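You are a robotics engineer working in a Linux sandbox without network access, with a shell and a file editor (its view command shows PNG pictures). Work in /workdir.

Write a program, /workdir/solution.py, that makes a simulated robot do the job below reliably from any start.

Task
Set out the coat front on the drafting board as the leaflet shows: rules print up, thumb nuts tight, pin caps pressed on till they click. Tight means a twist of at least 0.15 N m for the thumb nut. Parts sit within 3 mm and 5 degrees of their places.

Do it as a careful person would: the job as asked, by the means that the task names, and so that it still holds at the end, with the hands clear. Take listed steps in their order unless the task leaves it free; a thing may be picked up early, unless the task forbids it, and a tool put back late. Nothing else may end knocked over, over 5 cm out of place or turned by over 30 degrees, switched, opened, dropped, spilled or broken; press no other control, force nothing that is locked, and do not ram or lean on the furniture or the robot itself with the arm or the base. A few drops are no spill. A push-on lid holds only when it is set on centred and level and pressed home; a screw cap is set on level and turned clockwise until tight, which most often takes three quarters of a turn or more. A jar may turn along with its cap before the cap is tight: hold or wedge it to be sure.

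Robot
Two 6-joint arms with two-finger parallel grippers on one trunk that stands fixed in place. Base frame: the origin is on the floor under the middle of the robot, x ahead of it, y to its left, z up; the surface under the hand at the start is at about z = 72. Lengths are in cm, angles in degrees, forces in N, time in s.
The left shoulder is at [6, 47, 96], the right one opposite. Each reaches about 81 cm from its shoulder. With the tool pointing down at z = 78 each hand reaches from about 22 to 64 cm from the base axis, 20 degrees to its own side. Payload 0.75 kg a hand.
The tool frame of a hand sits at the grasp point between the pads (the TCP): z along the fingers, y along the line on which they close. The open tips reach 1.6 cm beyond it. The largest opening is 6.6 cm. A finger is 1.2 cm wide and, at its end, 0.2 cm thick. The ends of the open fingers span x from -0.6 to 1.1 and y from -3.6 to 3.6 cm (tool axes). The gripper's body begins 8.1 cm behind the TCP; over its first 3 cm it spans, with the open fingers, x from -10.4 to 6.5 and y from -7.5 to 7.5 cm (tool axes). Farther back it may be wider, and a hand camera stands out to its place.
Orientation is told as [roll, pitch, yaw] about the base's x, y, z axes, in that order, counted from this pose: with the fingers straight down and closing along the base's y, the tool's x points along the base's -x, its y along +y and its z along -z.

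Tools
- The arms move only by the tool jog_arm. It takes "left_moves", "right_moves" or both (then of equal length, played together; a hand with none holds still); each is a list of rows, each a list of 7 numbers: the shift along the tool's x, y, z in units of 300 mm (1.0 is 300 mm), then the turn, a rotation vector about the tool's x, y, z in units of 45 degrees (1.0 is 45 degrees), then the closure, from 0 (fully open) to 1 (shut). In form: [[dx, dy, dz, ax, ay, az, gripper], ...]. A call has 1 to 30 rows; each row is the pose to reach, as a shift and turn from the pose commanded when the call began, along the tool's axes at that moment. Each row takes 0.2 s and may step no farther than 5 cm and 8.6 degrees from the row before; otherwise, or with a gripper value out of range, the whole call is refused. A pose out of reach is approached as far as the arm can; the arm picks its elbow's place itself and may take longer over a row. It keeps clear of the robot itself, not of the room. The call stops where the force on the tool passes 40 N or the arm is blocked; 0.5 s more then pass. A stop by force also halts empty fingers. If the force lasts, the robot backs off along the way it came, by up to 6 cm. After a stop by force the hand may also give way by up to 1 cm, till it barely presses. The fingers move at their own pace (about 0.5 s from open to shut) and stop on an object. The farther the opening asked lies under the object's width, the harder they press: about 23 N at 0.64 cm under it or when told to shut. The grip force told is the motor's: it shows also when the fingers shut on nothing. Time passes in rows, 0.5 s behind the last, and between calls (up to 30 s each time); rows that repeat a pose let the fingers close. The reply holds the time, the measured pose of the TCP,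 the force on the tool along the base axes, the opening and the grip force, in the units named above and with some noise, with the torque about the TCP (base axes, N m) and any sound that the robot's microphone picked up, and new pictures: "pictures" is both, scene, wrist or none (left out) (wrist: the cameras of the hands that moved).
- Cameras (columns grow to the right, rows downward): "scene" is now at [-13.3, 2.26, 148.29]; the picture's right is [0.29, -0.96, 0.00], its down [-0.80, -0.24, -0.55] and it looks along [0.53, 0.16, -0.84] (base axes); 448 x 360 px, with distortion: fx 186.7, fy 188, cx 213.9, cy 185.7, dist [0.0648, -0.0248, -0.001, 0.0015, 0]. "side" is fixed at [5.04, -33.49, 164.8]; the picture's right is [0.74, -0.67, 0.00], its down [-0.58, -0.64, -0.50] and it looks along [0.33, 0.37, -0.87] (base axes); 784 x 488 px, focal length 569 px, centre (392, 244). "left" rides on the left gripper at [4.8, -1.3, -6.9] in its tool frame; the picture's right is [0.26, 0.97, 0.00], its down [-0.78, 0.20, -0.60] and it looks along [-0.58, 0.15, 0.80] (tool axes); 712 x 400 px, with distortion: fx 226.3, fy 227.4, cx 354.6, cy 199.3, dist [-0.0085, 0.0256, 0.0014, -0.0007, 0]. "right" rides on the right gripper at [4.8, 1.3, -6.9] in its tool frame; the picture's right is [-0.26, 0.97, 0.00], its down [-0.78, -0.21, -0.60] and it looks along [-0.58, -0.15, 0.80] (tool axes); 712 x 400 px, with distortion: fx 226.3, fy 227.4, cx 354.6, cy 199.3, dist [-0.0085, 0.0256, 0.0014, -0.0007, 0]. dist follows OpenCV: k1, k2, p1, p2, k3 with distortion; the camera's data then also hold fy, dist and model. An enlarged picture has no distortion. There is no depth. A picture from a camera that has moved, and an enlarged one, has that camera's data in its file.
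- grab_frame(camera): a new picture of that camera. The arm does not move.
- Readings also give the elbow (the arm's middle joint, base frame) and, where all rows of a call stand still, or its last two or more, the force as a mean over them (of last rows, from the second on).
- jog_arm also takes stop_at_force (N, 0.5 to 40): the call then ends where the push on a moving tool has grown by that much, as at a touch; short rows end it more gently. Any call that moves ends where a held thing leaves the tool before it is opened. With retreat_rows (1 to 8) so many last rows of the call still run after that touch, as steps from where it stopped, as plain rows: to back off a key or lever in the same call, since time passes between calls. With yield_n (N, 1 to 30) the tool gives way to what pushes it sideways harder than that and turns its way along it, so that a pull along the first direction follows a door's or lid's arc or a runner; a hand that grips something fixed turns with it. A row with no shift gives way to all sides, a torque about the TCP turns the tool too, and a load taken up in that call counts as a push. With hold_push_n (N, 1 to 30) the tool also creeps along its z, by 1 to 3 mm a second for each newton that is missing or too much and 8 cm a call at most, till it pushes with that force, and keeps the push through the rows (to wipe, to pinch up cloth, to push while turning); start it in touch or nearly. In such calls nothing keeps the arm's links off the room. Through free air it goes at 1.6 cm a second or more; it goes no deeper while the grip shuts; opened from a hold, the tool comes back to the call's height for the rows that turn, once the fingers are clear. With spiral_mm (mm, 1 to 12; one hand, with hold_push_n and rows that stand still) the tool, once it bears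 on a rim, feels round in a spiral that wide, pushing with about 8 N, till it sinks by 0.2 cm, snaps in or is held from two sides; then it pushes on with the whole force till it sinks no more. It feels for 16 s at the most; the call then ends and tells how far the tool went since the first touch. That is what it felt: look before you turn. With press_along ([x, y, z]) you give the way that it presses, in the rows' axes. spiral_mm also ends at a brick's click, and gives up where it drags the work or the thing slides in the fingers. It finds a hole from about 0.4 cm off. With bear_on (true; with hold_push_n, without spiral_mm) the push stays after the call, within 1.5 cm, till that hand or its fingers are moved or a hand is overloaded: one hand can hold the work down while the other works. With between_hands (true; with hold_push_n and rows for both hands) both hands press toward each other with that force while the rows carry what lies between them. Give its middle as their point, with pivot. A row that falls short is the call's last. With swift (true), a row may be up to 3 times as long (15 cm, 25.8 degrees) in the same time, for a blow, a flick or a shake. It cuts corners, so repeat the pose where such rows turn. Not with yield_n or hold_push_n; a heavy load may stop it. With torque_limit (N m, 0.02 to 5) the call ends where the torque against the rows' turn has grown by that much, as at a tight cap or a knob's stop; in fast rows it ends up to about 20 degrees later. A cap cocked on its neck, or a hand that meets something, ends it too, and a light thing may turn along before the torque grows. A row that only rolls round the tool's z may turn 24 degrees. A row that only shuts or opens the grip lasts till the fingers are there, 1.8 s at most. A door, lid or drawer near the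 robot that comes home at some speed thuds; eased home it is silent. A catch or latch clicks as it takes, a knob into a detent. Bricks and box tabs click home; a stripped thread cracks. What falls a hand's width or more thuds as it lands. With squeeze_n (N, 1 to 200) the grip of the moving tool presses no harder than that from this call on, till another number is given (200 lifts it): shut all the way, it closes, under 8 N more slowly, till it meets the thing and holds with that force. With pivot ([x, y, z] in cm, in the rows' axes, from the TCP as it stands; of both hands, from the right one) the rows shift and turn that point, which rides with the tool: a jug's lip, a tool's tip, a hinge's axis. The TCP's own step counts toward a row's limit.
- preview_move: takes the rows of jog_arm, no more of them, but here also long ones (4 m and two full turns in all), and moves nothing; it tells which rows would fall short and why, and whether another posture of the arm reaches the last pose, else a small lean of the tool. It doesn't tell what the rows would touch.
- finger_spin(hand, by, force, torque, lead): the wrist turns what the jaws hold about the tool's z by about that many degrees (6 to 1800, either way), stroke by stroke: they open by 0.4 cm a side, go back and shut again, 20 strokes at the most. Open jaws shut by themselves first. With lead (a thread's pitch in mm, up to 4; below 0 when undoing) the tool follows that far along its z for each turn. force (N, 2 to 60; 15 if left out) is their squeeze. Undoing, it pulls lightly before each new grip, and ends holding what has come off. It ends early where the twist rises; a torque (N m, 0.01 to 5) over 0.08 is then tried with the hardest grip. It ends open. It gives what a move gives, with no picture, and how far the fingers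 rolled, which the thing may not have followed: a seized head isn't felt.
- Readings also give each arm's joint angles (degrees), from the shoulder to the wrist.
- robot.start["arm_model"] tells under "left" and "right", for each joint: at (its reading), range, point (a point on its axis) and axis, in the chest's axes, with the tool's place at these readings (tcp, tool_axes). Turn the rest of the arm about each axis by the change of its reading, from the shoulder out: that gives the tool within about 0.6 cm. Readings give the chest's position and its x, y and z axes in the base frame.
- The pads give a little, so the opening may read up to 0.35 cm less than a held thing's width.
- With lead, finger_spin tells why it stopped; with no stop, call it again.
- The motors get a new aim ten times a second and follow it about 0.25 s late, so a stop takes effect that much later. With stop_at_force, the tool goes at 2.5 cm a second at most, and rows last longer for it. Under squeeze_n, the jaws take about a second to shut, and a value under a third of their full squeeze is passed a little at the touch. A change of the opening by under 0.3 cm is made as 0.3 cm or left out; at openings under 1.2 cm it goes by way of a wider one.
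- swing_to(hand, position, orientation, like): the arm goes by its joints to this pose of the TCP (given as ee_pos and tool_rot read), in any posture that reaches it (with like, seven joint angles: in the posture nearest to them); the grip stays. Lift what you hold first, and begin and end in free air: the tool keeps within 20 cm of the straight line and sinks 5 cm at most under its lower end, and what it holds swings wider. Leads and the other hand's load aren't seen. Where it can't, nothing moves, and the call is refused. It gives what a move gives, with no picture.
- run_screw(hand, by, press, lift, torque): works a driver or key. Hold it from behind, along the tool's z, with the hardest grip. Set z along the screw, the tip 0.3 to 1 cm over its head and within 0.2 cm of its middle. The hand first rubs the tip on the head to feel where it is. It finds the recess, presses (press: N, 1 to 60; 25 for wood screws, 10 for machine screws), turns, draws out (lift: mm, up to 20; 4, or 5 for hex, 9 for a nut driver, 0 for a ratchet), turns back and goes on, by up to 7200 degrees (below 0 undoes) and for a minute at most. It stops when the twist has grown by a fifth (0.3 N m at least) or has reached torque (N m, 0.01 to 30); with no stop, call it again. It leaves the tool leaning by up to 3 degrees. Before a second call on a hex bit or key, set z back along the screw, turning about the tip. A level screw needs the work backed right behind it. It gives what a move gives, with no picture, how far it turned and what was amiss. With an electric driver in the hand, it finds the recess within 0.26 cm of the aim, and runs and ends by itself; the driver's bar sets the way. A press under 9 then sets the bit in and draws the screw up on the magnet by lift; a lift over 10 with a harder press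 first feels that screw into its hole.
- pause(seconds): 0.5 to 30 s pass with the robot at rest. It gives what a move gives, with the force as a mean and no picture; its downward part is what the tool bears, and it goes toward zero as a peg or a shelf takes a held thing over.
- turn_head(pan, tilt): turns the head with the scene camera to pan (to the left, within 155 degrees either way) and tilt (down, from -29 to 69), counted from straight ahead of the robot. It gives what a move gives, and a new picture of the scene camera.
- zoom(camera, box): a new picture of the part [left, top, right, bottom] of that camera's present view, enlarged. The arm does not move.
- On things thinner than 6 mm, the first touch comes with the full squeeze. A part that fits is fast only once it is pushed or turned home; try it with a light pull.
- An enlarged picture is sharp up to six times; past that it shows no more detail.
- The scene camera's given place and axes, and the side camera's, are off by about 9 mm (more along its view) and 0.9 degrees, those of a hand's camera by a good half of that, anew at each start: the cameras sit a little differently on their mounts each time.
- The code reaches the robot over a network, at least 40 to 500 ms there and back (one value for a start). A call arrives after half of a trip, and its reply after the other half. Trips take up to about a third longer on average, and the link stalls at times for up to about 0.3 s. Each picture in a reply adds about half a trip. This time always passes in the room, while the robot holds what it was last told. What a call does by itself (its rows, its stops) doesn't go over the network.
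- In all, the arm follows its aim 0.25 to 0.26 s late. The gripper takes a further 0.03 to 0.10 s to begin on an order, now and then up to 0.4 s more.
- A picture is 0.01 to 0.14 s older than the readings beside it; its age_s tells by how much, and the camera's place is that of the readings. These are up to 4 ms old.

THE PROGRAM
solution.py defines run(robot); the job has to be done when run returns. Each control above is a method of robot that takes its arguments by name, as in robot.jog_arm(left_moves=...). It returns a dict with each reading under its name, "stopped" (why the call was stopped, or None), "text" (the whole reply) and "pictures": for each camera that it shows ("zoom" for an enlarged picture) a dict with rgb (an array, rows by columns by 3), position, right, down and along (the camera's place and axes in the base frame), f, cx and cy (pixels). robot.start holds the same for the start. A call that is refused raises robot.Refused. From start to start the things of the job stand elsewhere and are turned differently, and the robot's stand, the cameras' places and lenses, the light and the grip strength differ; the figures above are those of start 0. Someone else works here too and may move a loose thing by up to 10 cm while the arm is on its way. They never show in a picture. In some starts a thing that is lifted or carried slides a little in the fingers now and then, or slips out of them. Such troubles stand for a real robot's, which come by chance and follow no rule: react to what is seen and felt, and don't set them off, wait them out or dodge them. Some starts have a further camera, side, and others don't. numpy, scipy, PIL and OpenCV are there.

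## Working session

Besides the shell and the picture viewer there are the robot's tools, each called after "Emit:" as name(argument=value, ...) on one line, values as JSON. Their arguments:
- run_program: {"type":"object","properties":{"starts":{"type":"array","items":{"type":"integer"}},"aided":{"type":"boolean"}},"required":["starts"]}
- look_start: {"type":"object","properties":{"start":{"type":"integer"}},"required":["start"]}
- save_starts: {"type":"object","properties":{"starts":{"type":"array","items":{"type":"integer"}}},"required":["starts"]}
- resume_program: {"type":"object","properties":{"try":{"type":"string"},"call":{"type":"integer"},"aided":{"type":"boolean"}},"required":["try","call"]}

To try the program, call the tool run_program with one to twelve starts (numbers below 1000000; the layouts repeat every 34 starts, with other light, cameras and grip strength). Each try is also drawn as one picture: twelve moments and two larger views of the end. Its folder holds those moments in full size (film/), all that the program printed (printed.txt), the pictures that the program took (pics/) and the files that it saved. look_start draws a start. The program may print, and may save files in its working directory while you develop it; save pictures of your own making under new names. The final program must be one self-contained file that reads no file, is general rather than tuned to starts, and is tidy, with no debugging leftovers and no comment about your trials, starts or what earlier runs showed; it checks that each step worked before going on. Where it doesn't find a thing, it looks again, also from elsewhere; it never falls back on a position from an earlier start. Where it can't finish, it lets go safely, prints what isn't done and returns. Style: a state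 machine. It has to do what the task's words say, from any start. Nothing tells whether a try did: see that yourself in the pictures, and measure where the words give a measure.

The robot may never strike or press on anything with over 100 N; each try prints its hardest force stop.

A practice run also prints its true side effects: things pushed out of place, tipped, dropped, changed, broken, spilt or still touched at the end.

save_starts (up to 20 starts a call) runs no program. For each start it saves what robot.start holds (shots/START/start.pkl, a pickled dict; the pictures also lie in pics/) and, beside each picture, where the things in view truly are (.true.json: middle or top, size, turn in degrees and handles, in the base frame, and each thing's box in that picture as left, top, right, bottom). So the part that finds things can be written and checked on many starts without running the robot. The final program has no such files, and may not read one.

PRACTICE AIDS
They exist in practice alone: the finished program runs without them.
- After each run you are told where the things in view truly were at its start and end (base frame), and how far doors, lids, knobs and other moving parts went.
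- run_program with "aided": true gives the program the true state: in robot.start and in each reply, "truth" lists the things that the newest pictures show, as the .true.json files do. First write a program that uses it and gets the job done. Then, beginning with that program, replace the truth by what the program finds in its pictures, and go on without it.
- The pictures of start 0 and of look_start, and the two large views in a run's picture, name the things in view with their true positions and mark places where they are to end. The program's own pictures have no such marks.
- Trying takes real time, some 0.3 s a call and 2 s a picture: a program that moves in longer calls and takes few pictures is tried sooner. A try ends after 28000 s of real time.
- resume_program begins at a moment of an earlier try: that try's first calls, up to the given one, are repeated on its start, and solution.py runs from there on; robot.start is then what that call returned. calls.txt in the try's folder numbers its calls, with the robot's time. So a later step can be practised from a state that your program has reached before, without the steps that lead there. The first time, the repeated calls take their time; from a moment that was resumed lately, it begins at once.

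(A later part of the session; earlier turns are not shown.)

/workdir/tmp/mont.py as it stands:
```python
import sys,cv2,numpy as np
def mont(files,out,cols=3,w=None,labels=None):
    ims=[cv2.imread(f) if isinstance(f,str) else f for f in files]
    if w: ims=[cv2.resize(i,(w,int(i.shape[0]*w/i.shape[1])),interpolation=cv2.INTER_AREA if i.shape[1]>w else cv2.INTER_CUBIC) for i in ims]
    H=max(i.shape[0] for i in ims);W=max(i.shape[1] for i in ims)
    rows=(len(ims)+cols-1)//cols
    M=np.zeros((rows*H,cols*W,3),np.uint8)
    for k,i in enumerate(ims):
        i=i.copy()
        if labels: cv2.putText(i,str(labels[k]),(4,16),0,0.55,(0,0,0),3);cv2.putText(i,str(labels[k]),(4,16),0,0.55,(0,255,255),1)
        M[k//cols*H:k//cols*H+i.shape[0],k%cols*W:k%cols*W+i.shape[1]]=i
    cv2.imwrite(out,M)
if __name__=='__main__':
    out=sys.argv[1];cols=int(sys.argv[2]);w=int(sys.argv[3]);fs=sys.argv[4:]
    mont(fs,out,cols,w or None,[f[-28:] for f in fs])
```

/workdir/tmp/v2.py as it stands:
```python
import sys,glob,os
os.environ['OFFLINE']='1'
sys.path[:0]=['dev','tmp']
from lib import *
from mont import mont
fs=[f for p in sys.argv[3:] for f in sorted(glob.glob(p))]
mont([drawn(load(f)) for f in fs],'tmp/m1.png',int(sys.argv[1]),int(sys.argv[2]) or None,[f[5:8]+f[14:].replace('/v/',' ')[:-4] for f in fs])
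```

```bash
cd /workdir && ls runs/042_start40/v | sed -n '48,84p' | tr '\n' ' '; python3 tmp/v2.py 3 600 runs/042_start40/v/00{51,54,58,63,64,67,69,70,72}_*
```

```text
0048_refit.pkl 0049_refit.pkl 0050_refit.pkl 0051_refit.pkl 0052_refit.pkl 0053_refit.pkl 0054_refit.pkl 0055_locate.pkl 0056_refit.pkl 0057_refit.pkl 0058_refit.pkl 0059_refit.pkl 0060_refit.pkl 0061_refit.pkl 0062_refit.pkl 0063_refit.pkl 0064_refit.pkl 0065_locate.pkl 0066_refit.pkl 0067_refit.pkl 0068_refit.pkl 0069_refit.pkl 0070_refit.pkl 0071_refit.pkl 0072_refit.pkl 0073_refit.pkl 0074_refit.pkl 0075_locate.pkl 0076_refit.pkl 0077_refit.pkl 0078_refit.pkl 0079_refit.pkl 0080_refit.pkl 0081_refit.pkl 0082_refit.pkl 0083_refit.pkl 0084_refit.pkl 
```

View /workdir/tmp/m1.png

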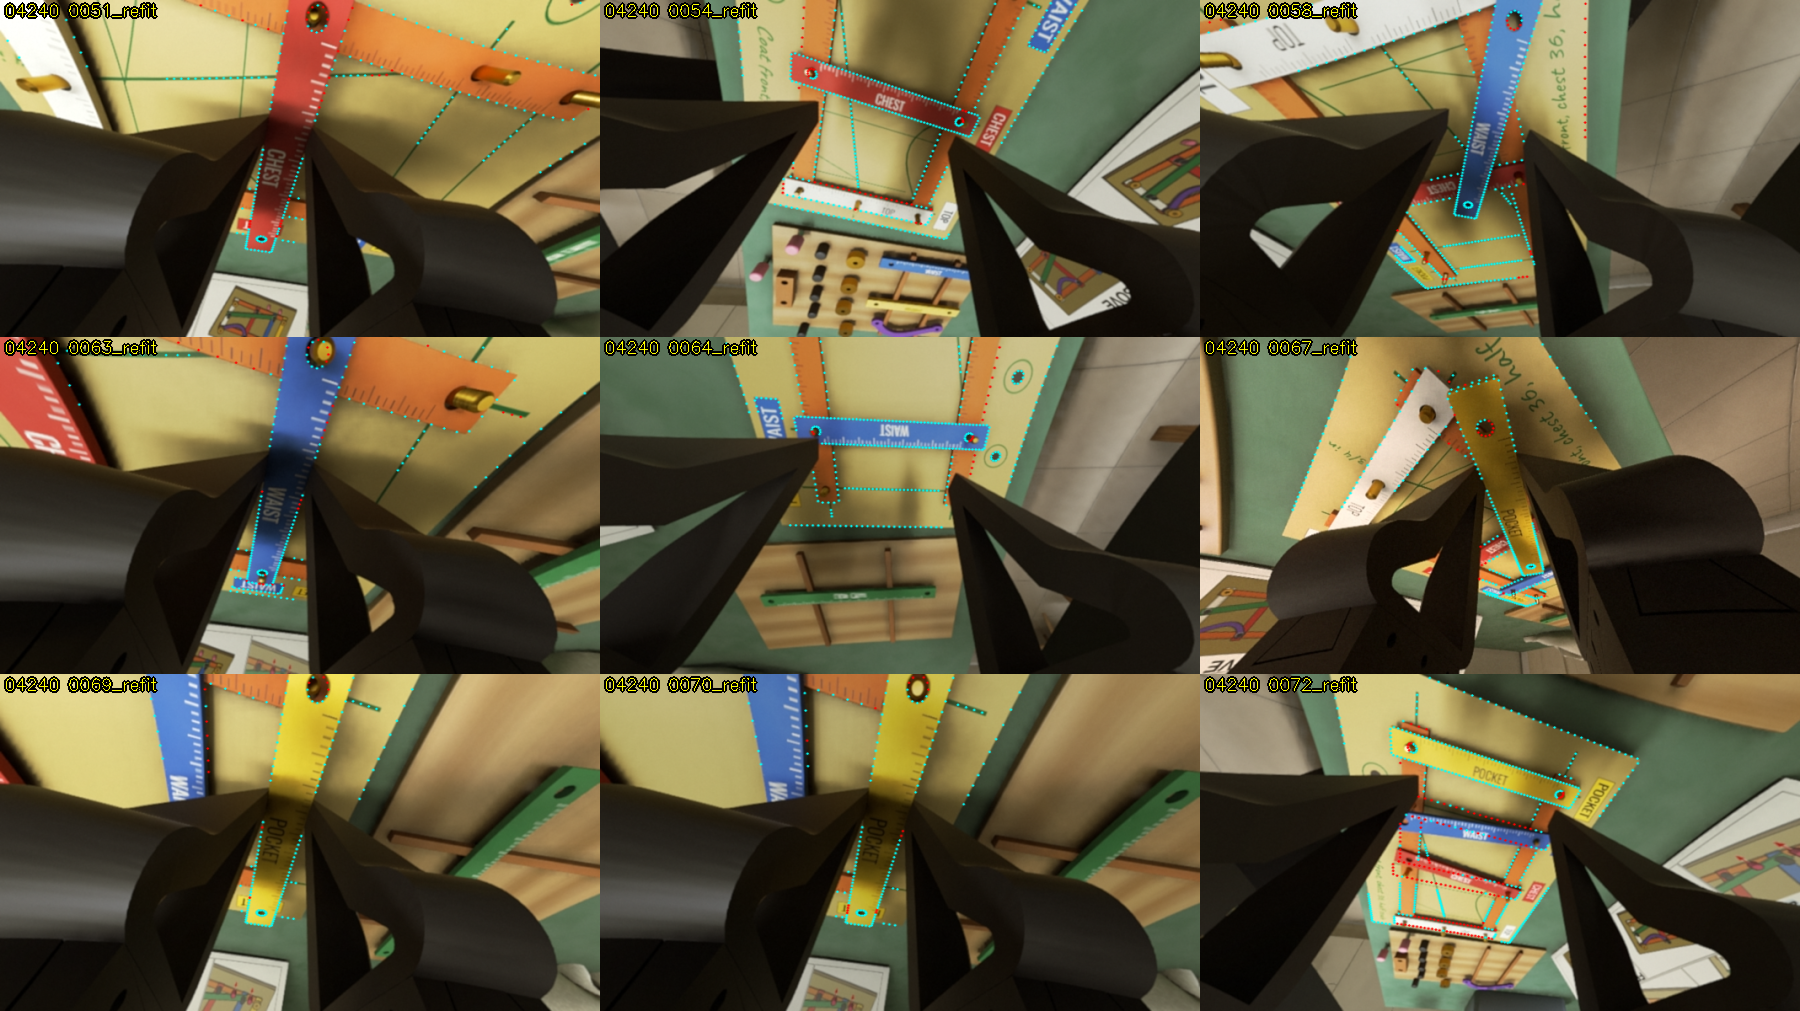

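```bash
cd /workdir && python3 tmp/v2.py 2 800 runs/042_start40/v/00{65,66,67,68}_*; ./lg 042_start40 "." 2000 | sed -n '/^65 pocket/,/^69 pocket/p' | cut -c1-130 | grep -v "^    [rz]"
```

```text
65 pocket rule locate 0.98 1.00 [ 50.82 -17.6   73.52] [-3.71  1.97  5.68 -0.    0.93 -0.94]
== checkpoint call 307 t 557.3 PLAN 5 pocket rule
plan right transfer [ 6.02 -5.    1.  ] tilts [10, 10] hold [-4.03  0.    1.68] sweep 0 [4.26 0.38 0.55 3.33]
== PICK call 307 t 557.3
66 pocket rule refit 0.96 1.00 [ 0.85 -0.6  -0.93 -0.01 -0.74  0.44]
  down [ 1.2   0.11  0.95 -0.03 -0.21 -0.18] [2.  1.3 5. ]
  shut [ 0.81  0.08 -0.11  0.07 -0.11 -0.17] [-1.1 -1.2  5. ] 1.9 32.8
== CARRY call 317 t 572.6
67 pocket rule refit 0.91 0.84 [-1.13  0.1   0.11  0.61 -0.18  0.59]
   board 165 154 [-0.1  -0.2  -0.54 -0.11 -0.28 -0.02]
== SET_DOWN call 318 t 576.6
!! SETBACK in SET_DOWN pocket rule -> PLAN
== checkpoint call 327 t 586.0 PLAN 5 pocket rule
plan left final [-12.5   0.    0.5] tilts [0, 0] hold [-1.71  0.    1.55] sweep 0 [0.33 0.2  0.13 0.  ]
== PICK call 327 t 586.0
68 pocket rule refit 0.97 0.89 [-0.78 -0.28 -0.13  0.18 -0.12 -0.43]
  down [-0.24  0.04  0.46 -0.04 -0.16  0.11] [-4.9  7.8  2.8]
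  shut [-0.05 -0.36 -0.1  -0.18 -0.19  0.01] [-6.5  7.8  3.5] 1.88 33.4
== CARRY call 337 t 605.7
69 pocket rule refit 0.96 0.77 [ 1.11  0.37 -0.31 -0.17 -0.22  0.17]
```

View /workdir/tmp/m1.png

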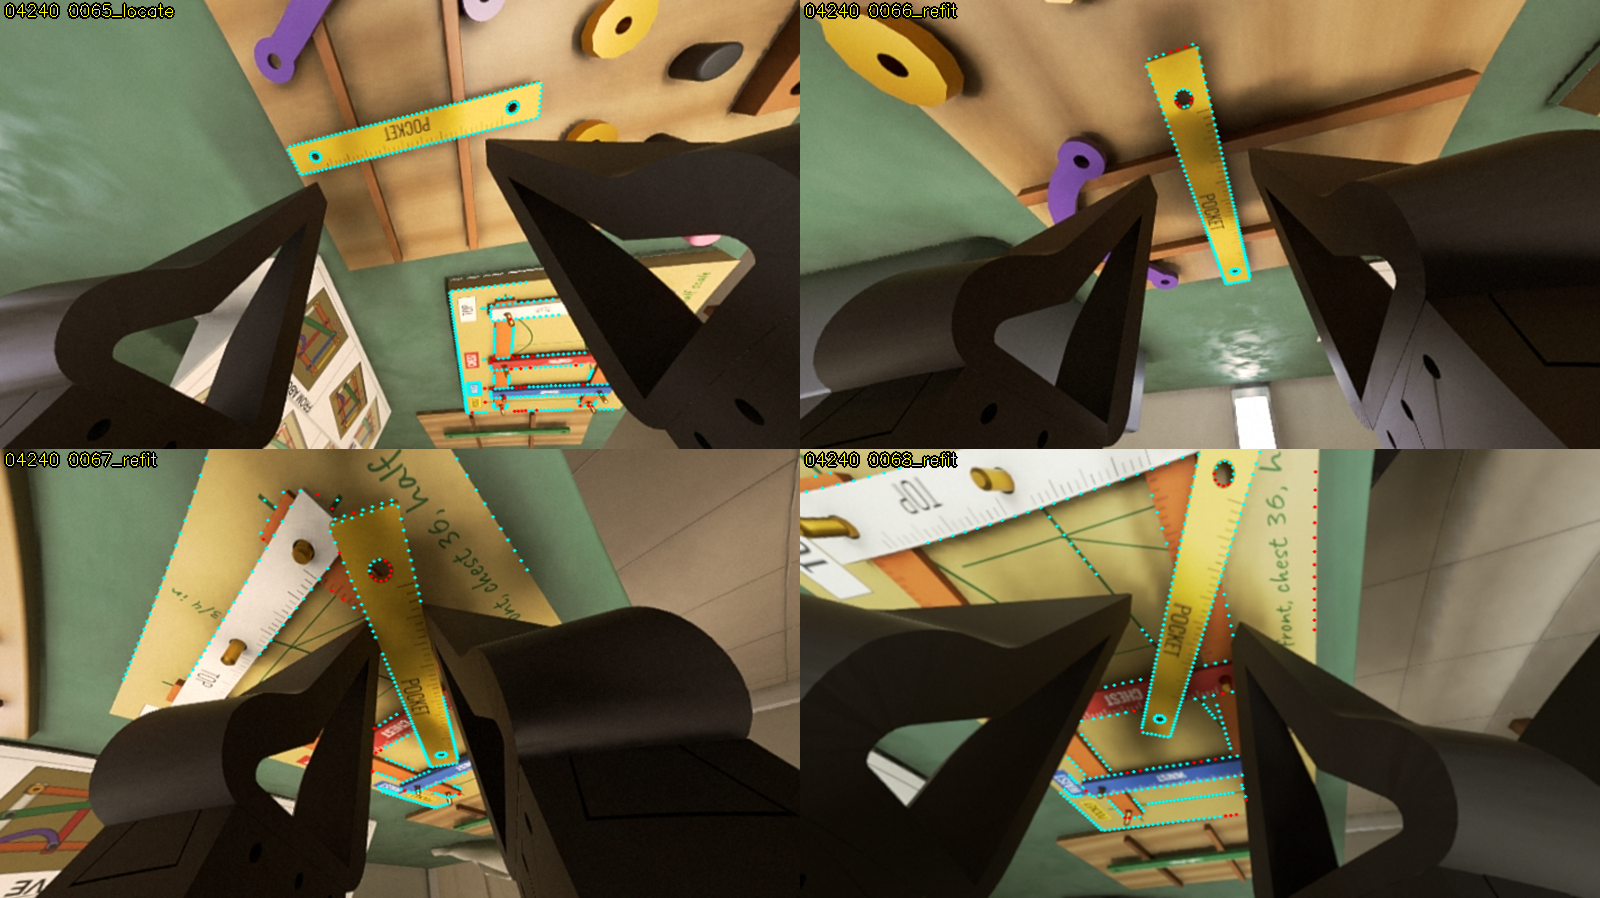

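```bash
cd /workdir && ./cl 042_start40 327 340
```

```text
327 jog_arm r 3 586.0 [31.92, 7.75, 79.01] [0.6, -6.9, 57.6] F [0.4, 1.8, -5.9] o 3.27 0.0
328 jog_arm r 19 590.5 [30.27, -48.38, 99.83] [1.4, 3.0, 1.4] F [-6.3, 3.0, -4.5] o 3.27 0.1
329 swing_to r  591.4 [30.22, -48.41, 99.72] [1.5, 3.3, 1.4] F [1.8, 0.2, 3.2] o 3.27 0.2
330 jog_arm l 1 592.4 [29.49, 51.45, 99.75] [-0.6, 1.1, 0.5] F [2.5, 0.4, 1.4] o 3.88 0.1
331 jog_arm l 30 599.1 [32.97, 10.45, 80.24] [0.5, 1.1, 58.1] F [-5.6, 8.9, 2.6] o 3.88 0.1
332 jog_arm l 1 600.0 [32.97, 10.43, 80.25] [0.5, 1.1, 58.1] F [-5.6, 8.5, 2.0] o 3.88 0.1
333 jog_arm l 4 601.5 [32.82, 10.57, 77.09] [1.0, 0.7, 57.4] F [0.3, 0.2, 3.1] o 3.27 0.1
334 jog_arm l 1 602.4 [32.88, 10.47, 76.85] [0.5, 0.9, 57.9] F [0.8, -0.2, 2.9] o 3.27 0.1
335 jog_arm l 1 603.2 [32.83, 10.5, 76.72] [0.6, 0.8, 57.9] F [-4.9, 7.8, 2.8] o 3.27 0.0
336 jog_arm l 2 604.4 [32.85, 10.46, 76.71] [0.5, 0.9, 57.8] F [-6.5, 7.8, 3.5] o 1.88 33.4
337 jog_arm l 3 605.7 [32.78, 10.54, 78.97] [0.7, 1.0, 57.7] F [1.1, -0.3, -6.7] o 1.88 33.1
338 jog_arm l 20 610.4 [37.89, 30.49, 78.32] [-0.4, 0.8, -2.0] F [1.7, 0.0, 4.2] o 1.88 32.6
339 jog_arm l 2 611.5 [37.81, 30.31, 77.83] [-0.2, 1.2, -2.1] F [-4.7, 2.7, 2.8] o 1.88 33.2
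340 jog_arm l 1 612.4 [37.82, 30.3, 77.83] [-0.2, 1.2, -2.1] F [-5.3, 4.1, 3.0] o 1.88 32.6
```

```bash
cd /workdir && ./lg 042_start72 "plan|INSERT |CHECK [a-z]* [rt]|TOUCH|!!|locate" 600 | cut -c1-140 | grep -v "^==" | sed -n '/top rule/,$p' | head -64
```

```text
119 top rule locate 0.98 1.00 [54.94 37.55 73.57] [-0.07  1.34  0.45 -0.01 -0.05  0.27]
plan left final [13.5  0.   0.5] tilts [0, 0] hold [-2.72  0.    1.55] sweep 0 [1.28 0.13 1.14 0.  ]
  INSERT top rule 0 True shift 0 off 0.04 height 0.04 of 0.85 [0.04 0.03 0.02]
CHECK top rule 0.98 [-0.63  0.08 -0.25 -0.61  0.32 -0.38 -0.58  0.59 -0.52]
  TOUCH top rule (13.5, -6.5) -0.06
CHECK top rule 0.98 [-0.44 -0.02 -0.36 -0.42  0.22 -0.42 -0.39  0.49 -0.5 ]
126 pocket rule locate 0.98 1.00 [ 61.56 -19.84  73.52] [ 0.68  0.23  1.3   0.01 -0.   -0.17]
plan right final [-12.5   0.    0.5] tilts [20, 20] hold [-6.35  0.    1.76] sweep 0 [3.87 1.11 2.76 0.  ]
  INSERT pocket rule 0 True shift 0 off 0.12 height 0.25 of 0.85 [0.06 0.25]
CHECK pocket rule 0.95 [-1.13  0.57  1.   -1.06  1.29  0.78]
  TOUCH pocket rule (-12.5, -6.5) 0.01
CHECK pocket rule 0.97 [-1.02 -0.36 -1.59 -1.   -0.09 -1.38]
  TOUCH pocket rule (-12.5, 6.5) -0.05
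CHECK pocket rule 0.94 [-0.55  0.64 -1.43 -0.52  0.94 -1.39]
134 waist rule locate 0.93 0.94 [61.56 -9.89 73.6 ] [-0.36 -0.3  -0.7   0.04 -0.64 -0.19]
plan right transfer [-12.02  10.     0.  ] tilts [13, 15] hold [-5.19  0.    1.73] sweep 0 [6.16 0.92 0.75 4.48]
!! SETBACK in SET_DOWN waist rule -> PLAN
plan left final [-7.1  0.   0.5] tilts [5, 5] hold [2.87 0.   1.62] sweep 0 [1.48 1.13 0.35 0.  ]
  INSERT waist rule 0 True shift 0 off 0.20 height 1.95 of 0.85 [1.95 1.86]
  INSERT waist rule 1 True shift 0 off 0.03 height 0.46 of 0.85 [0.46 0.09]
CHECK waist rule 0.95 [-0.48  0.85 -0.82 -0.48  0.76 -0.75]
144 lapel rule locate 0.96 1.00 [55.28 42.69 73.52] [-5.13  0.67  7.2  -0.05 -1.12 -0.08]
plan left final [ 3.2  -3.45  1.  ] tilts [0, 0] hold [2.67 0.   1.55] sweep 0 [0.78 0.34 0.44 0.  ]
  INSERT lapel rule 0 True shift 0 off 0.20 height 1.30 of 0.85 [1.13 1.3 ]
  INSERT lapel rule 1 True shift 0 off 0.10 height 1.31 of 0.85 [1.13 1.31]
  INSERT lapel rule 2 True shift 0.35 off 0.88 height -0.07 of 0.85 [-0.2  -0.07]
  INSERT lapel rule 3 True shift 0.35 off 0.43 height 1.27 of 0.85 [1.04 1.27]
  INSERT lapel rule 4 True shift -0.35 off 0.23 height 1.30 of 0.85 [1.13 1.3 ]
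  INSERT lapel rule 5 True shift 0.65 off 0.85 height 1.30 of 0.85 [1.16 1.3 ]
!! SETBACK in INSERT lapel rule -> CARRY
!! SETBACK in SET_DOWN lapel rule -> LOCATE
160 lapel rule locate 0.93 1.00 [55.28 42.71 73.54] [-2.88  0.21  2.76  0.04  0.51 -0.1 ]
plan left final [ 3.2  -3.45  1.  ] tilts [0, 0] hold [5.68 0.   1.55] sweep 0 [1.24 0.71 0.54 0.  ]
  INSERT lapel rule 0 True shift 0 off 0.11 height -0.05 of 0.85 [-0.09 -0.05]
CHECK lapel rule 0.90 [ 0.28 -0.15 -2.2  -0.07 -0.24  0.69]
166 armhole template locate 0.84 1.00 [ 62.1  -25.4   73.61] [0.45 6.56 8.35 1.12 1.84 0.88]
plan right transfer [-13.75   7.72   0.  ] tilts [6, 5] hold [-1.16 -3.33  1.62] sweep 0 [3.89 0.12 0.24 3.53]
!! SETBACK in SET_DOWN armhole template -> PLAN
plan left final [7.8 6.5 1. ] tilts [5, 5] hold [-1.99 -3.31  1.62] sweep 0 [0.53 0.28 0.25 0.  ]
  INSERT armhole template 0 True shift 0 off 0.11 height 0.25 of 0.85 [0.04 0.25]
CHECK armhole template 0.95 [ 0.96 -0.78 -0.81  0.85 -0.79  1.23]
!! board doubted 151 88 [-0.5  -0.11 -0.4   0.07 -0.21 -0.01]
  TOUCH armhole template (13.5, 6.5) -0.03
CHECK armhole template 0.95 [ 0.34  0.12 -0.57  0.06  0.13  1.64]
plan right final [-12.5  -6.5   1. ] tilts [40, 40] hold [-0.55  0.    2.17] sweep 40 [8.06 2.56 5.51 0.  ]
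  INSERT thumb nut 0 True shift 0 off 0.02 height 0.57 of 0.72 [0.57]
plan right final [-12.5   6.5   1. ] tilts [15, 15] hold [-0.    0.    2.29] sweep 70 [2.44 0.33 2.12 0.  ]
  INSERT thumb nut 0 True shift 0 off 0.03 height 0.57 of 0.72 [0.57]
plan right transfer [-15.  10.   0.] tilts [5, 5] hold [0.22 0.   2.27] sweep 30 [4.53 0.04 0.07 4.42]
!! SETBACK in SET_DOWN thumb nut -> PLAN
plan left final [13.5 -6.5  1. ] tilts [10, 10] hold [0.11 0.   2.29] sweep 150 [1.42 0.25 1.17 0.  ]
  INSERT thumb nut 0 True shift 0 off 0.09 height 0.61 of 0.72 [0.61]
plan right transfer [-15.  10.   0.] tilts [5, 5] hold [0.22 0.   2.27] sweep 30 [4.36 0.04 0.07 4.25]
!! SETBACK in SET_DOWN thumb nut -> PLAN
plan left final [13.5  6.5  1.5] tilts [5, 5] hold [0.44 0.   2.22] sweep 180 [1.25 0.47 0.78 0.  ]
  INSERT thumb nut 0 True shift 0 off 0.06 height 0.56 of 0.72 [0.56]
!! board doubted 108 66 [ 0.06 -0.25  0.22 -0.29  0.11  0.08]
plan left final [-7.1 -6.5  1.5] tilts [35, 35] hold [-0.45  0.    2.06] sweep 0 [5.12 2.7  2.43 0.  ]
  INSERT pin cap 0 True shift 0 off 0.06 height 0.88 of 0.55 [0.88]
  INSERT pin cap 1 True shift 0 off 0.08 height 0.85 of 0.55 [0.85]
  INSERT pin cap 2 True shift 0 off 0.05 height 0.81 of 0.55 [0.81]
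  INSERT pin cap 3 True shift 0 off 0.05 height 0.18 of 0.55 [0.18]
plan right transfer [-15.  10.   0.] tilts [5, 5] hold [0.22 0.   2.12] sweep 0 [4.37 0.04 0.07 4.26]
!! SETBACK in SET_DOWN pin cap -> PLAN
```

```bash
cd /workdir && ./lg 042_start72 "." 4000 | grep -n "^[0-9]* .*refit\|^CHECK\|INSERT " | grep -B1 "^[0-9]*:CHECK [a-z]* [rt]\|INSERT thumb\|INSERT pin cap 0" | grep -o ":[0-9]* [a-z]* [a-z]* refit" | tr '\n' ' ' | sed 's/refit//g'; ./lg 042_start72 "plan|INSERT |!!|locate" 600 | cut -c1-110 | grep -v "^==" | sed -n '/pin cap 3/,$p' | sed -n 2,24p
```

```text
:104 long rule  :110 long rule  :118 chest rule  :124 top rule  :125 top rule  :131 pocket rule  :132 pocket rule  :133 pocket rule  :143 waist rule  :165 lapel rule  :173 armhole template  :174 armhole template  :178 thumb nut  :184 thumb nut  :194 thumb nut  :203 thumb nut  :228 pin cap  :240 pin cap  :244 pin cap  :250 pin cap  :256 pin cap  :260 pin cap  :264 pin cap  :268 pin cap  :272 pin cap  :276 pin cap  :284 pin cap  :288 pin cap  :292 pin cap  :296 pin cap  :300 pin cap  :304 pin cap  :308 pin cap  :312 pin cap  :316 pin cap  plan right transfer [-15.  10.   0.] tilts [5, 5] hold [0.22 0.   2.12] sweep 0 [4.37 0.04 0.07 4.26]
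!! SETBACK in SET_DOWN pin cap -> PLAN
plan left final [ 2.1 -6.5  1. ] tilts [15, 15] hold [-0.    0.    2.14] sweep 0 [1.29 0.4  0.89 0.  ]
  INSERT pin cap 0 True shift 0 off 0.07 height 0.21 of 0.55 [0.21]
plan right final [-7.1  6.5  1. ] tilts [25, 25] hold [-0.23  0.    2.12] sweep 0 [2.85 1.09 1.76 0.  ]
  INSERT pin cap 0 True shift 0 off 0.08 height 0.45 of 0.55 [0.45]
plan right transfer [-15.  10.   0.] tilts [5, 5] hold [0.22 0.   2.12] sweep 0 [3.99 0.05 0.07 3.88]
!! SETBACK in SET_DOWN pin cap -> PLAN
plan left final [13.5 -0.4  1.5] tilts [10, 10] hold [0.11 0.   2.14] sweep 0 [0.92 0.29 0.62 0.  ]
  INSERT pin cap 0 True shift 0 off 0.05 height 0.22 of 0.55 [0.22]
!! board doubted 122 69 [-0.19 -0.04 -0.42  0.25  0.06  0.09]
plan right transfer [-15.  10.   0.] tilts [5, 5] hold [0.22 0.   2.12] sweep 0 [4.   0.07 0.07 3.86]
!! SETBACK in SET_DOWN pin cap -> PLAN
plan left final [2.1 6.5 1.5] tilts [10, 10] hold [0.11 0.   2.14] sweep 0 [0.86 0.25 0.61 0.  ]
  INSERT pin cap 0 True shift 0 off 0.41 height 1.53 of 0.55 [1.53]
!! MISHAP <run_path>.Mishap: stopped in row 2 (left hand): the force on the tool passed its limit at 40 N (the
!! SETBACK in INSERT pin cap -> RECOVER
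  INSERT pin cap 0 True shift 0 off 0.25 height 1.48 of 0.55 [1.48]
!! MISHAP <run_path>.Mishap: stopped in row 3 (left hand): the force on the tool passed its limit at 42 N (the
!! SETBACK in INSERT pin cap -> RECOVER
  INSERT pin cap 0 True shift 0 off 0.32 height 1.48 of 0.55 [1.48]
!! MISHAP <run_path>.Mishap: stopped in row 2 (left hand): the force on the tool passed its limit at 42 N (the
!! SETBACK in INSERT pin cap -> RECOVER
```

```bash
cd /workdir && python3 tmp/v2.py 3 600 runs/042_start72/v/0{165,173,174,194,203,244,250,256,260}_*
```

```text
(no output)
```

View /workdir/tmp/m1.png

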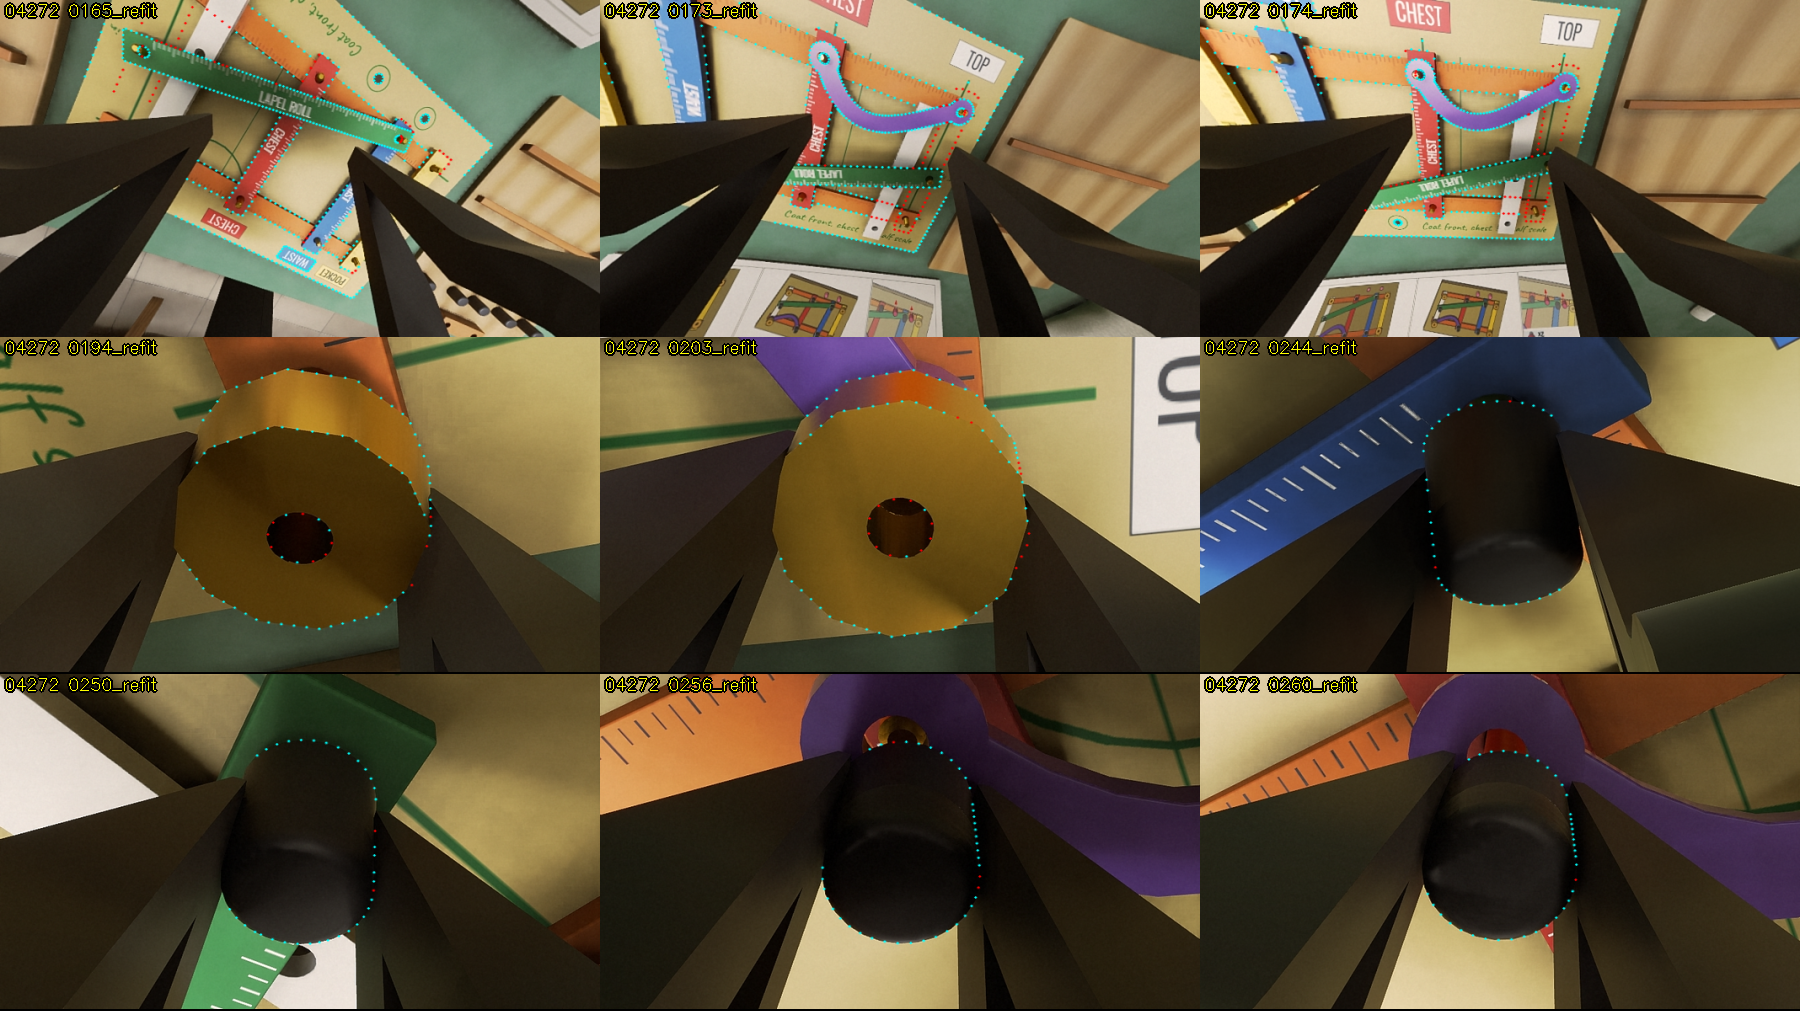

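```bash
cd /workdir && python3 tmp/v2.py 3 600 runs/042_start72/v/0{143,144,146,147,148,150,151,152,154}_*;  ./lg 042_start72 "." 4000 | sed -n '/^144 lapel/,/^154 lapel/p' | cut -c1-120 | grep -v "^    r\|board"
```

```text
144 lapel rule locate 0.96 1.00 [55.28 42.69 73.52] [-5.13  0.67  7.2  -0.05 -1.12 -0.08]
== checkpoint call 475 t 844.6 PLAN 6 lapel rule
plan left final [ 3.2  -3.45  1.  ] tilts [0, 0] hold [2.67 0.   1.55] sweep 0 [0.78 0.34 0.44 0.  ]
== PICK call 475 t 844.6
145 lapel rule refit 0.99 0.82 [ 2.84  0.07 -2.63 -0.01 -0.29 -0.38]
  down [-0.42  0.91  0.84  0.03  0.16 -0.11] [ 9.4 -1.7 -6.4]
  shut [ 0.78  0.7   1.23  0.03 -0.24 -0.21] [10.1 -2.3 -0.2] 1.88 33.1
== CARRY call 486 t 858.6
146 lapel rule refit 0.96 0.76 [-0.52  2.48  1.18  0.41 -0.07  0.46]
== checkpoint call 487 t 862.6 INSERT 6 lapel rule
147 lapel rule refit 0.96 0.76 [ 0.05 -1.56 -0.31  0.12  0.04  0.01]
    z 1.50 [-0.68 -0.55 -0.82] off 0.88 [ 20.  -11.4  -4.7] 
    z 1.50 [ 0.18  0.48 -0.37] off 0.52 [-18.5   9.5   2.5] 
    z 1.20 [ 0.03 -0.71  1.36] off 0.76 [ 6.4 -3.   3.3] 
    z 0.90 [-0.19 -0.49  3.72] off 0.79 [ 0.7 -0.4  4.7] 
    z 0.60 [-0.19 -0.49  6.72] off 0.79 [-11.    7.6   8.5] 
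148 lapel rule refit 0.92 0.75 [ 0.34 -1.01 -0.37  0.49  0.15  0.03]
  INSERT lapel rule 0 True shift 0 off 0.20 height 1.30 of 0.85 [1.13 1.3 ]
149 lapel rule refit 0.96 0.76 [ 0.05  0.05  0.17 -0.1   0.04  0.07]
    z 1.50 [ 0.77 -0.3   2.52] off 1.19 [-12.7   9.4   2.1] 
    z 1.50 [ 0.58 -0.31  0.73] off 0.84 [ 4.6 -3.4  1.9] 
    z 1.50 [ 0.01 -0.2   0.48] off 0.21 [-6.8  4.8 -0.1] 
    z 1.20 [-0.23 -0.18  2.22] off 0.32 [-13.2   6.1   2.3] 
    z 0.90 [ 0.26 -0.21  3.07] off 0.45 [-6.6  2.   4.6] 
    z 0.60 [ 0.36 -0.11  6.07] off 0.52 [-6.4  3.   6.9] 
150 lapel rule refit 0.95 0.75 [-0.29 -0.78 -0.01  0.45  0.12 -0.02]
  INSERT lapel rule 1 True shift 0 off 0.10 height 1.31 of 0.85 [1.13 1.31]
151 lapel rule refit 0.96 0.76 [-0.09  2.99  0.1  -0.2  -0.31  0.04]
    z 1.50 [-0.52  0.27 -0.61] off 1.06 [-17.6  11.    1.7] 
    z 1.50 [ 0.03 -0.18 -0.06] off 0.18 [-17.    9.6   1.7] 
    z 1.20 [ 0.75  0.39 -0.16] off 1.05 [ 6.  -4.2  3.6] 
    z 0.90 [-1.58  1.77 -3.22] off 2.38 [-11.7   7.6   2.8] 
    z 0.90 [0.35 0.42 1.43] off 0.56 [-2.6  1.5 -3.3] 
    z 0.60 [0.3  0.67 0.22] off 0.87 [ 4.6 -1.4  3.4] 
    z 0.30 [0.44 0.55 0.18] off 0.87 [-20.7  13.    4.1] 
    z -0.00 [0.34 0.67 1.43] off 0.89 [-2.7  2.   5.1] 
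    z -0.30 [0.3  0.64 3.17] off 0.71 [0.3 0.8 6.4] 
152 lapel rule refit 0.91 0.76 [ 1.11 -5.57 -0.45  0.02  0.2  -0.03]
  INSERT lapel rule 2 True shift 0.35 off 0.88 height -0.07 of 0.85 [-0.2  -0.07]
153 lapel rule refit 0.95 0.77 [-0.31  2.2   0.01 -0.1  -0.12  0.  ]
    z 1.50 [-1.45  0.22  0.24] off 1.51 [-17.5  10.3   1.6] 
    z 1.50 [-0.96 -0.18  0.84] off 1.02 [-17.7  10.5   1.6] 
    z 1.50 [-0.61 -0.58 -0.26] off 1.05 [-18.   10.3   2.3] 
    z 1.50 [-0.01 -0.78  0.04] off 0.86 [-17.5  11.1   1.6] 
    z 1.50 [ 0.08 -0.78  0.04] off 0.83 [-17.3   9.1   2.1] 
    z 1.20 [ 0.04  0.49 -0.17] off 0.56 [-13.7   7.2   4.3] 
    z 0.90 [ 1.83 -0.06  3.09] off 1.99 [-0.4 -1.1  4.3] 
    z 0.60 [ 1.56 -0.38  5.58] off 1.63 [-17.4   8.3   9.3] 
154 lapel rule refit 0.97 0.75 [-0.16 -0.19 -0.21  0.41  0.14  0.1 ]
```

View /workdir/tmp/m1.png

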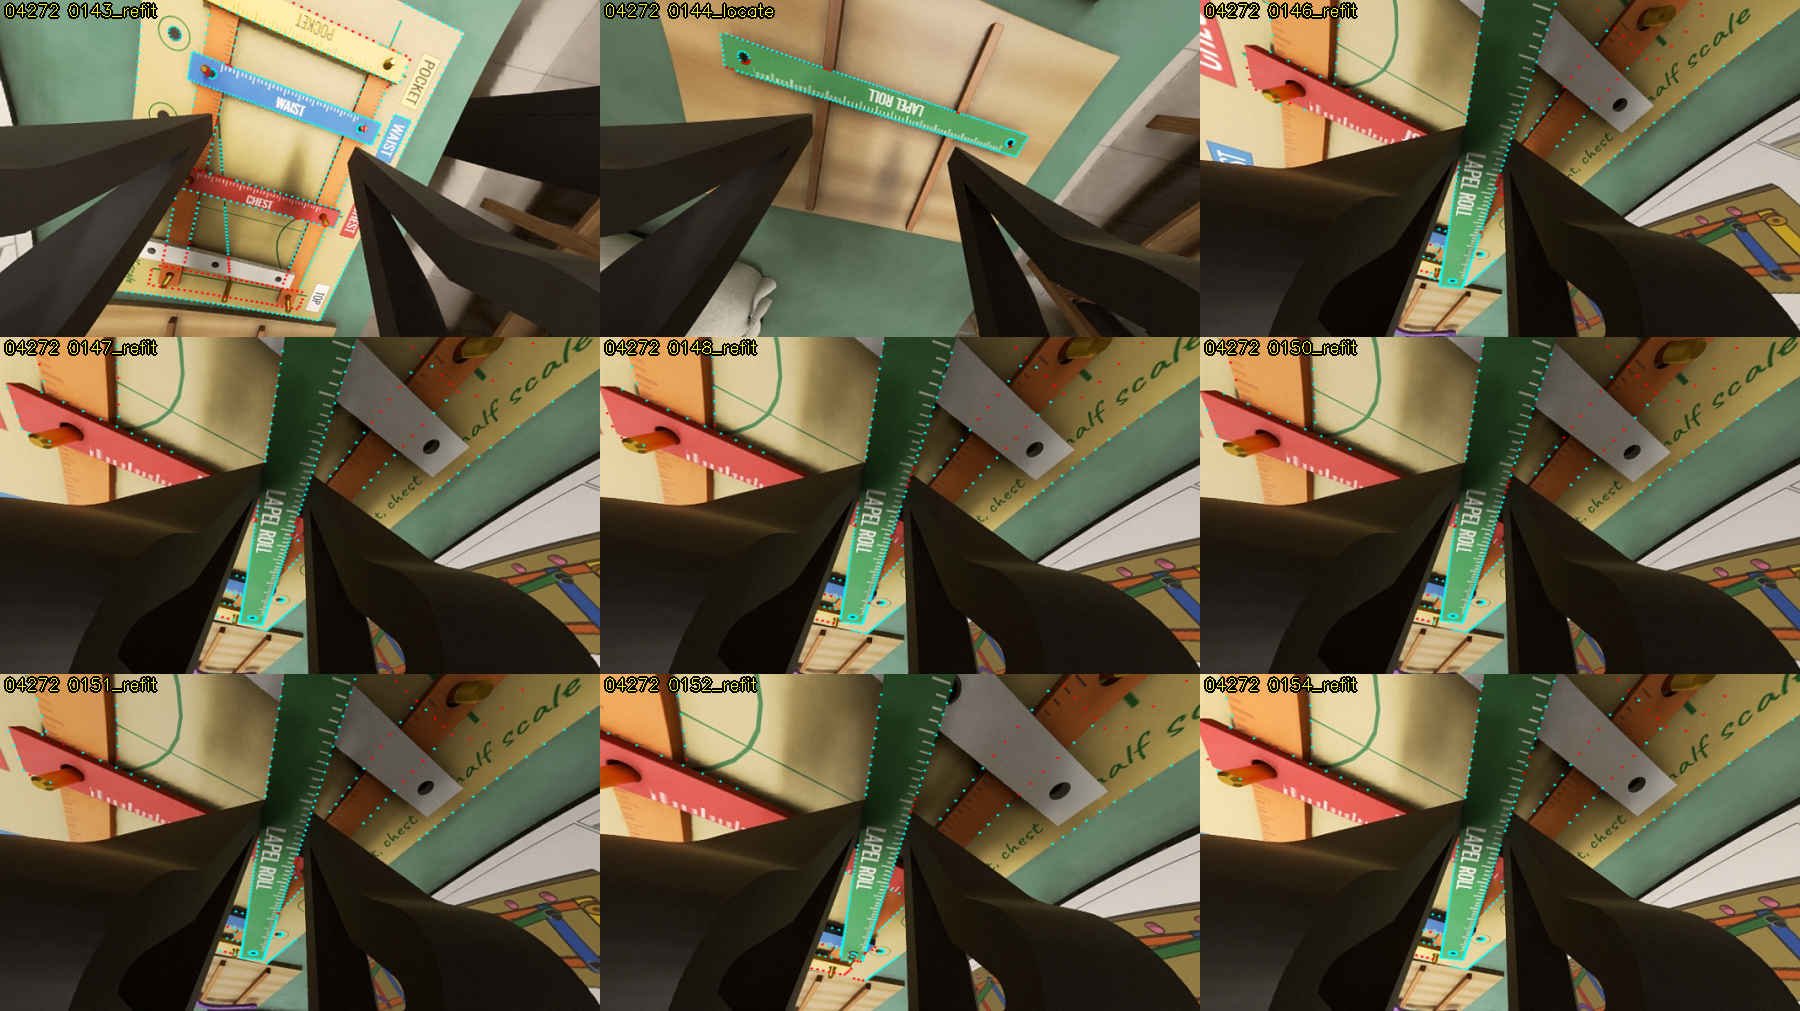

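```bash
cd /workdir && python3 tmp/v2.py 3 600 runs/042_start72/v/0{125,128,131,132,133,136,137,139,142}_*
```

```text
(no output)
```

View /workdir/tmp/m1.png

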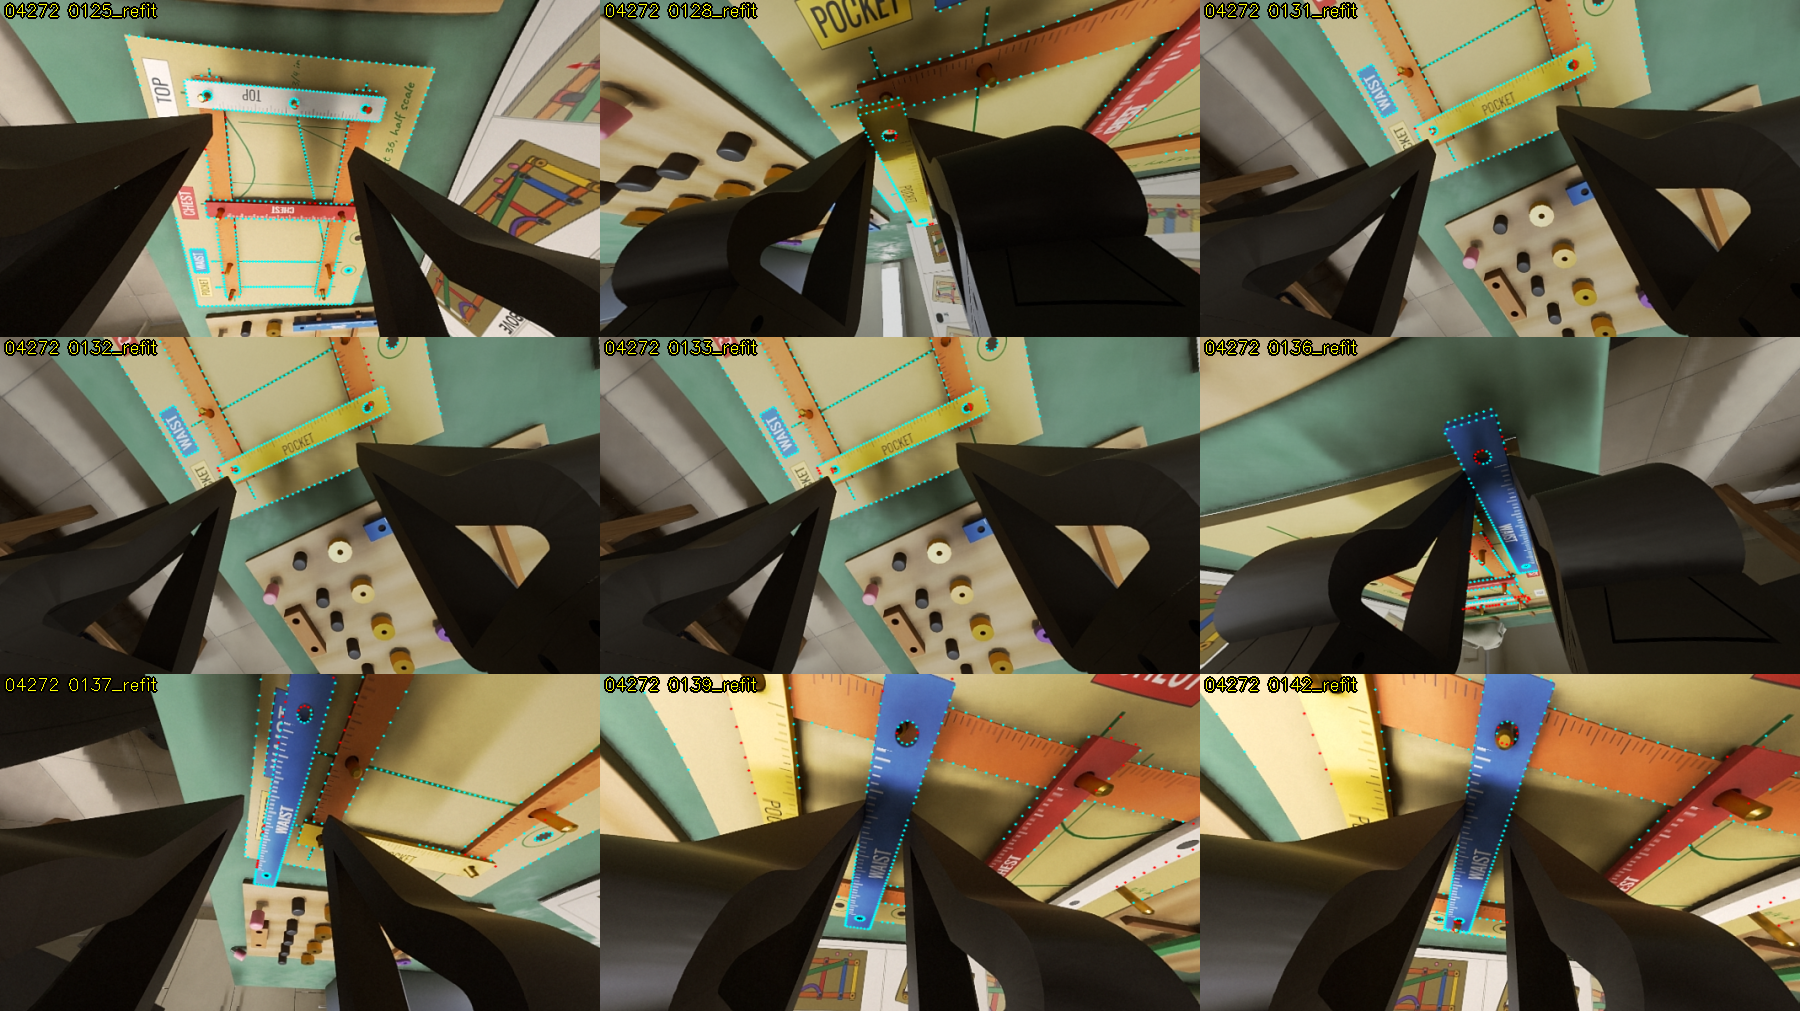

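```bash
cd /workdir && sed -n '336,339p' runs/042_start40/calls.txt | cut -c1-300; ls runs/042_start40; cat > solution.py <<'EOF'
def run(robot):
    r = robot.pause(seconds=0.5)
EOF
```

```text
336 604.4 s jog_arm
337 605.7 s jog_arm
338 610.4 s jog_arm
339 611.5 s jog_arm
calls.txt
ck
film
film.png
moves.pkl
out.txt
pics
printed.txt
solution.py
text.txt
v
```

Emit:
resume_program(try="042_start40", call=337)

```text
start 40: the program ran to its end; ended at 607 s after 1 calls; force stops 0; side effects: pocket rule is still touched; picture: runs/043_start40/film.png
truly, at the start (base frame, cm): drafting board middle [39.0, 17.8, 74.2], turned -92.0 degrees; long drafting rule middle [45.2, 56.7, 73.8], turned 1.0 degrees; long drafting rule middle [45.3, 51.5, 73.8], turned 1.0 degrees; top line rule middle [45.6, 41.1, 73.8], turned 1.0 degrees; chest line rule middle [51.0, -11.0, 73.8], turned 0.0 degrees; waist line rule middle [51.0, -6.0, 73.8], turned 0.0 degrees; pocket line rule middle [51.0, -16.0, 73.8], turned 0.0 degrees; lapel rule middle [45.5, 46.3, 73.8], turned 1.0 degrees; armhole template middle [51.6, -23.1, 73.8], turned 0.0 degrees; button peg middle [31.7, -3.9, 74.3], turned 175.0 degrees; button peg middle [27.0, -11.1, 73.5], turned 111.0 degrees; thumb nut middle [39.5, -6.5, 73.5], turned 90.0 degrees; thumb nut middle [39.5, -12.5, 73.5], turned 90.0 degrees; thumb nut middle [39.5, -18.5, 73.5], turned 90.0 degrees; thumb nut middle [40.9, -25.2, 73.5], turned -9.0 degrees; pin cap middle [34.8, -5.9, 73.6], turned 90.0 degrees
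truly, at the end (base frame, cm): drafting board middle [39.0, 17.8, 74.2], turned -92.0 degrees; long drafting rule middle [32.6, 17.6, 74.2], turned -92.0 degrees; long drafting rule middle [45.5, 17.0, 74.2], turned -92.0 degrees; top line rule middle [38.6, 4.3, 74.7], turned -2.0 degrees; chest line rule middle [39.0, 15.6, 74.7], turned -2.0 degrees; waist line rule middle [39.3, 24.9, 74.7], turned -2.0 degrees; pocket line rule middle [33.7, 12.0, 77.5], turned 58.0 degrees; lapel rule middle [45.5, 46.3, 73.8], turned 1.0 degrees; armhole template middle [51.6, -23.1, 73.8], turned 0.0 degrees; button peg middle [31.7, -3.9, 74.3], turned 175.0 degrees; button peg middle [27.0, -11.1, 73.5], turned 111.0 degrees; thumb nut middle [39.5, -6.5, 73.5], turned 90.0 degrees; thumb nut middle [39.5, -12.5, 73.5], turned 90.0 degrees; thumb nut middle [39.5, -18.5, 73.5], turned 90.0 degrees; thumb nut middle [40.9, -25.2, 73.5], turned -9.0 degrees; pin cap middle [34.8, -5.9, 73.6], turned 90.0 degrees
```

```bash
cd /workdir; cat > solution.py <<'EOF'
def run(robot):
    for k in range(8):
        r = robot.pause(seconds=1.0)
        r = robot.grab_frame(camera='scene')
        print(r.get('time'), r.get('heard'), [(t['name'][:5], t['centre'], t['yaw'], t['tilt']) for t in r.get('truth', []) if t['name'][:5] in ('chest', 'waist', 'long ', 'top l')])
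EOF
```

```text
(no output)
```

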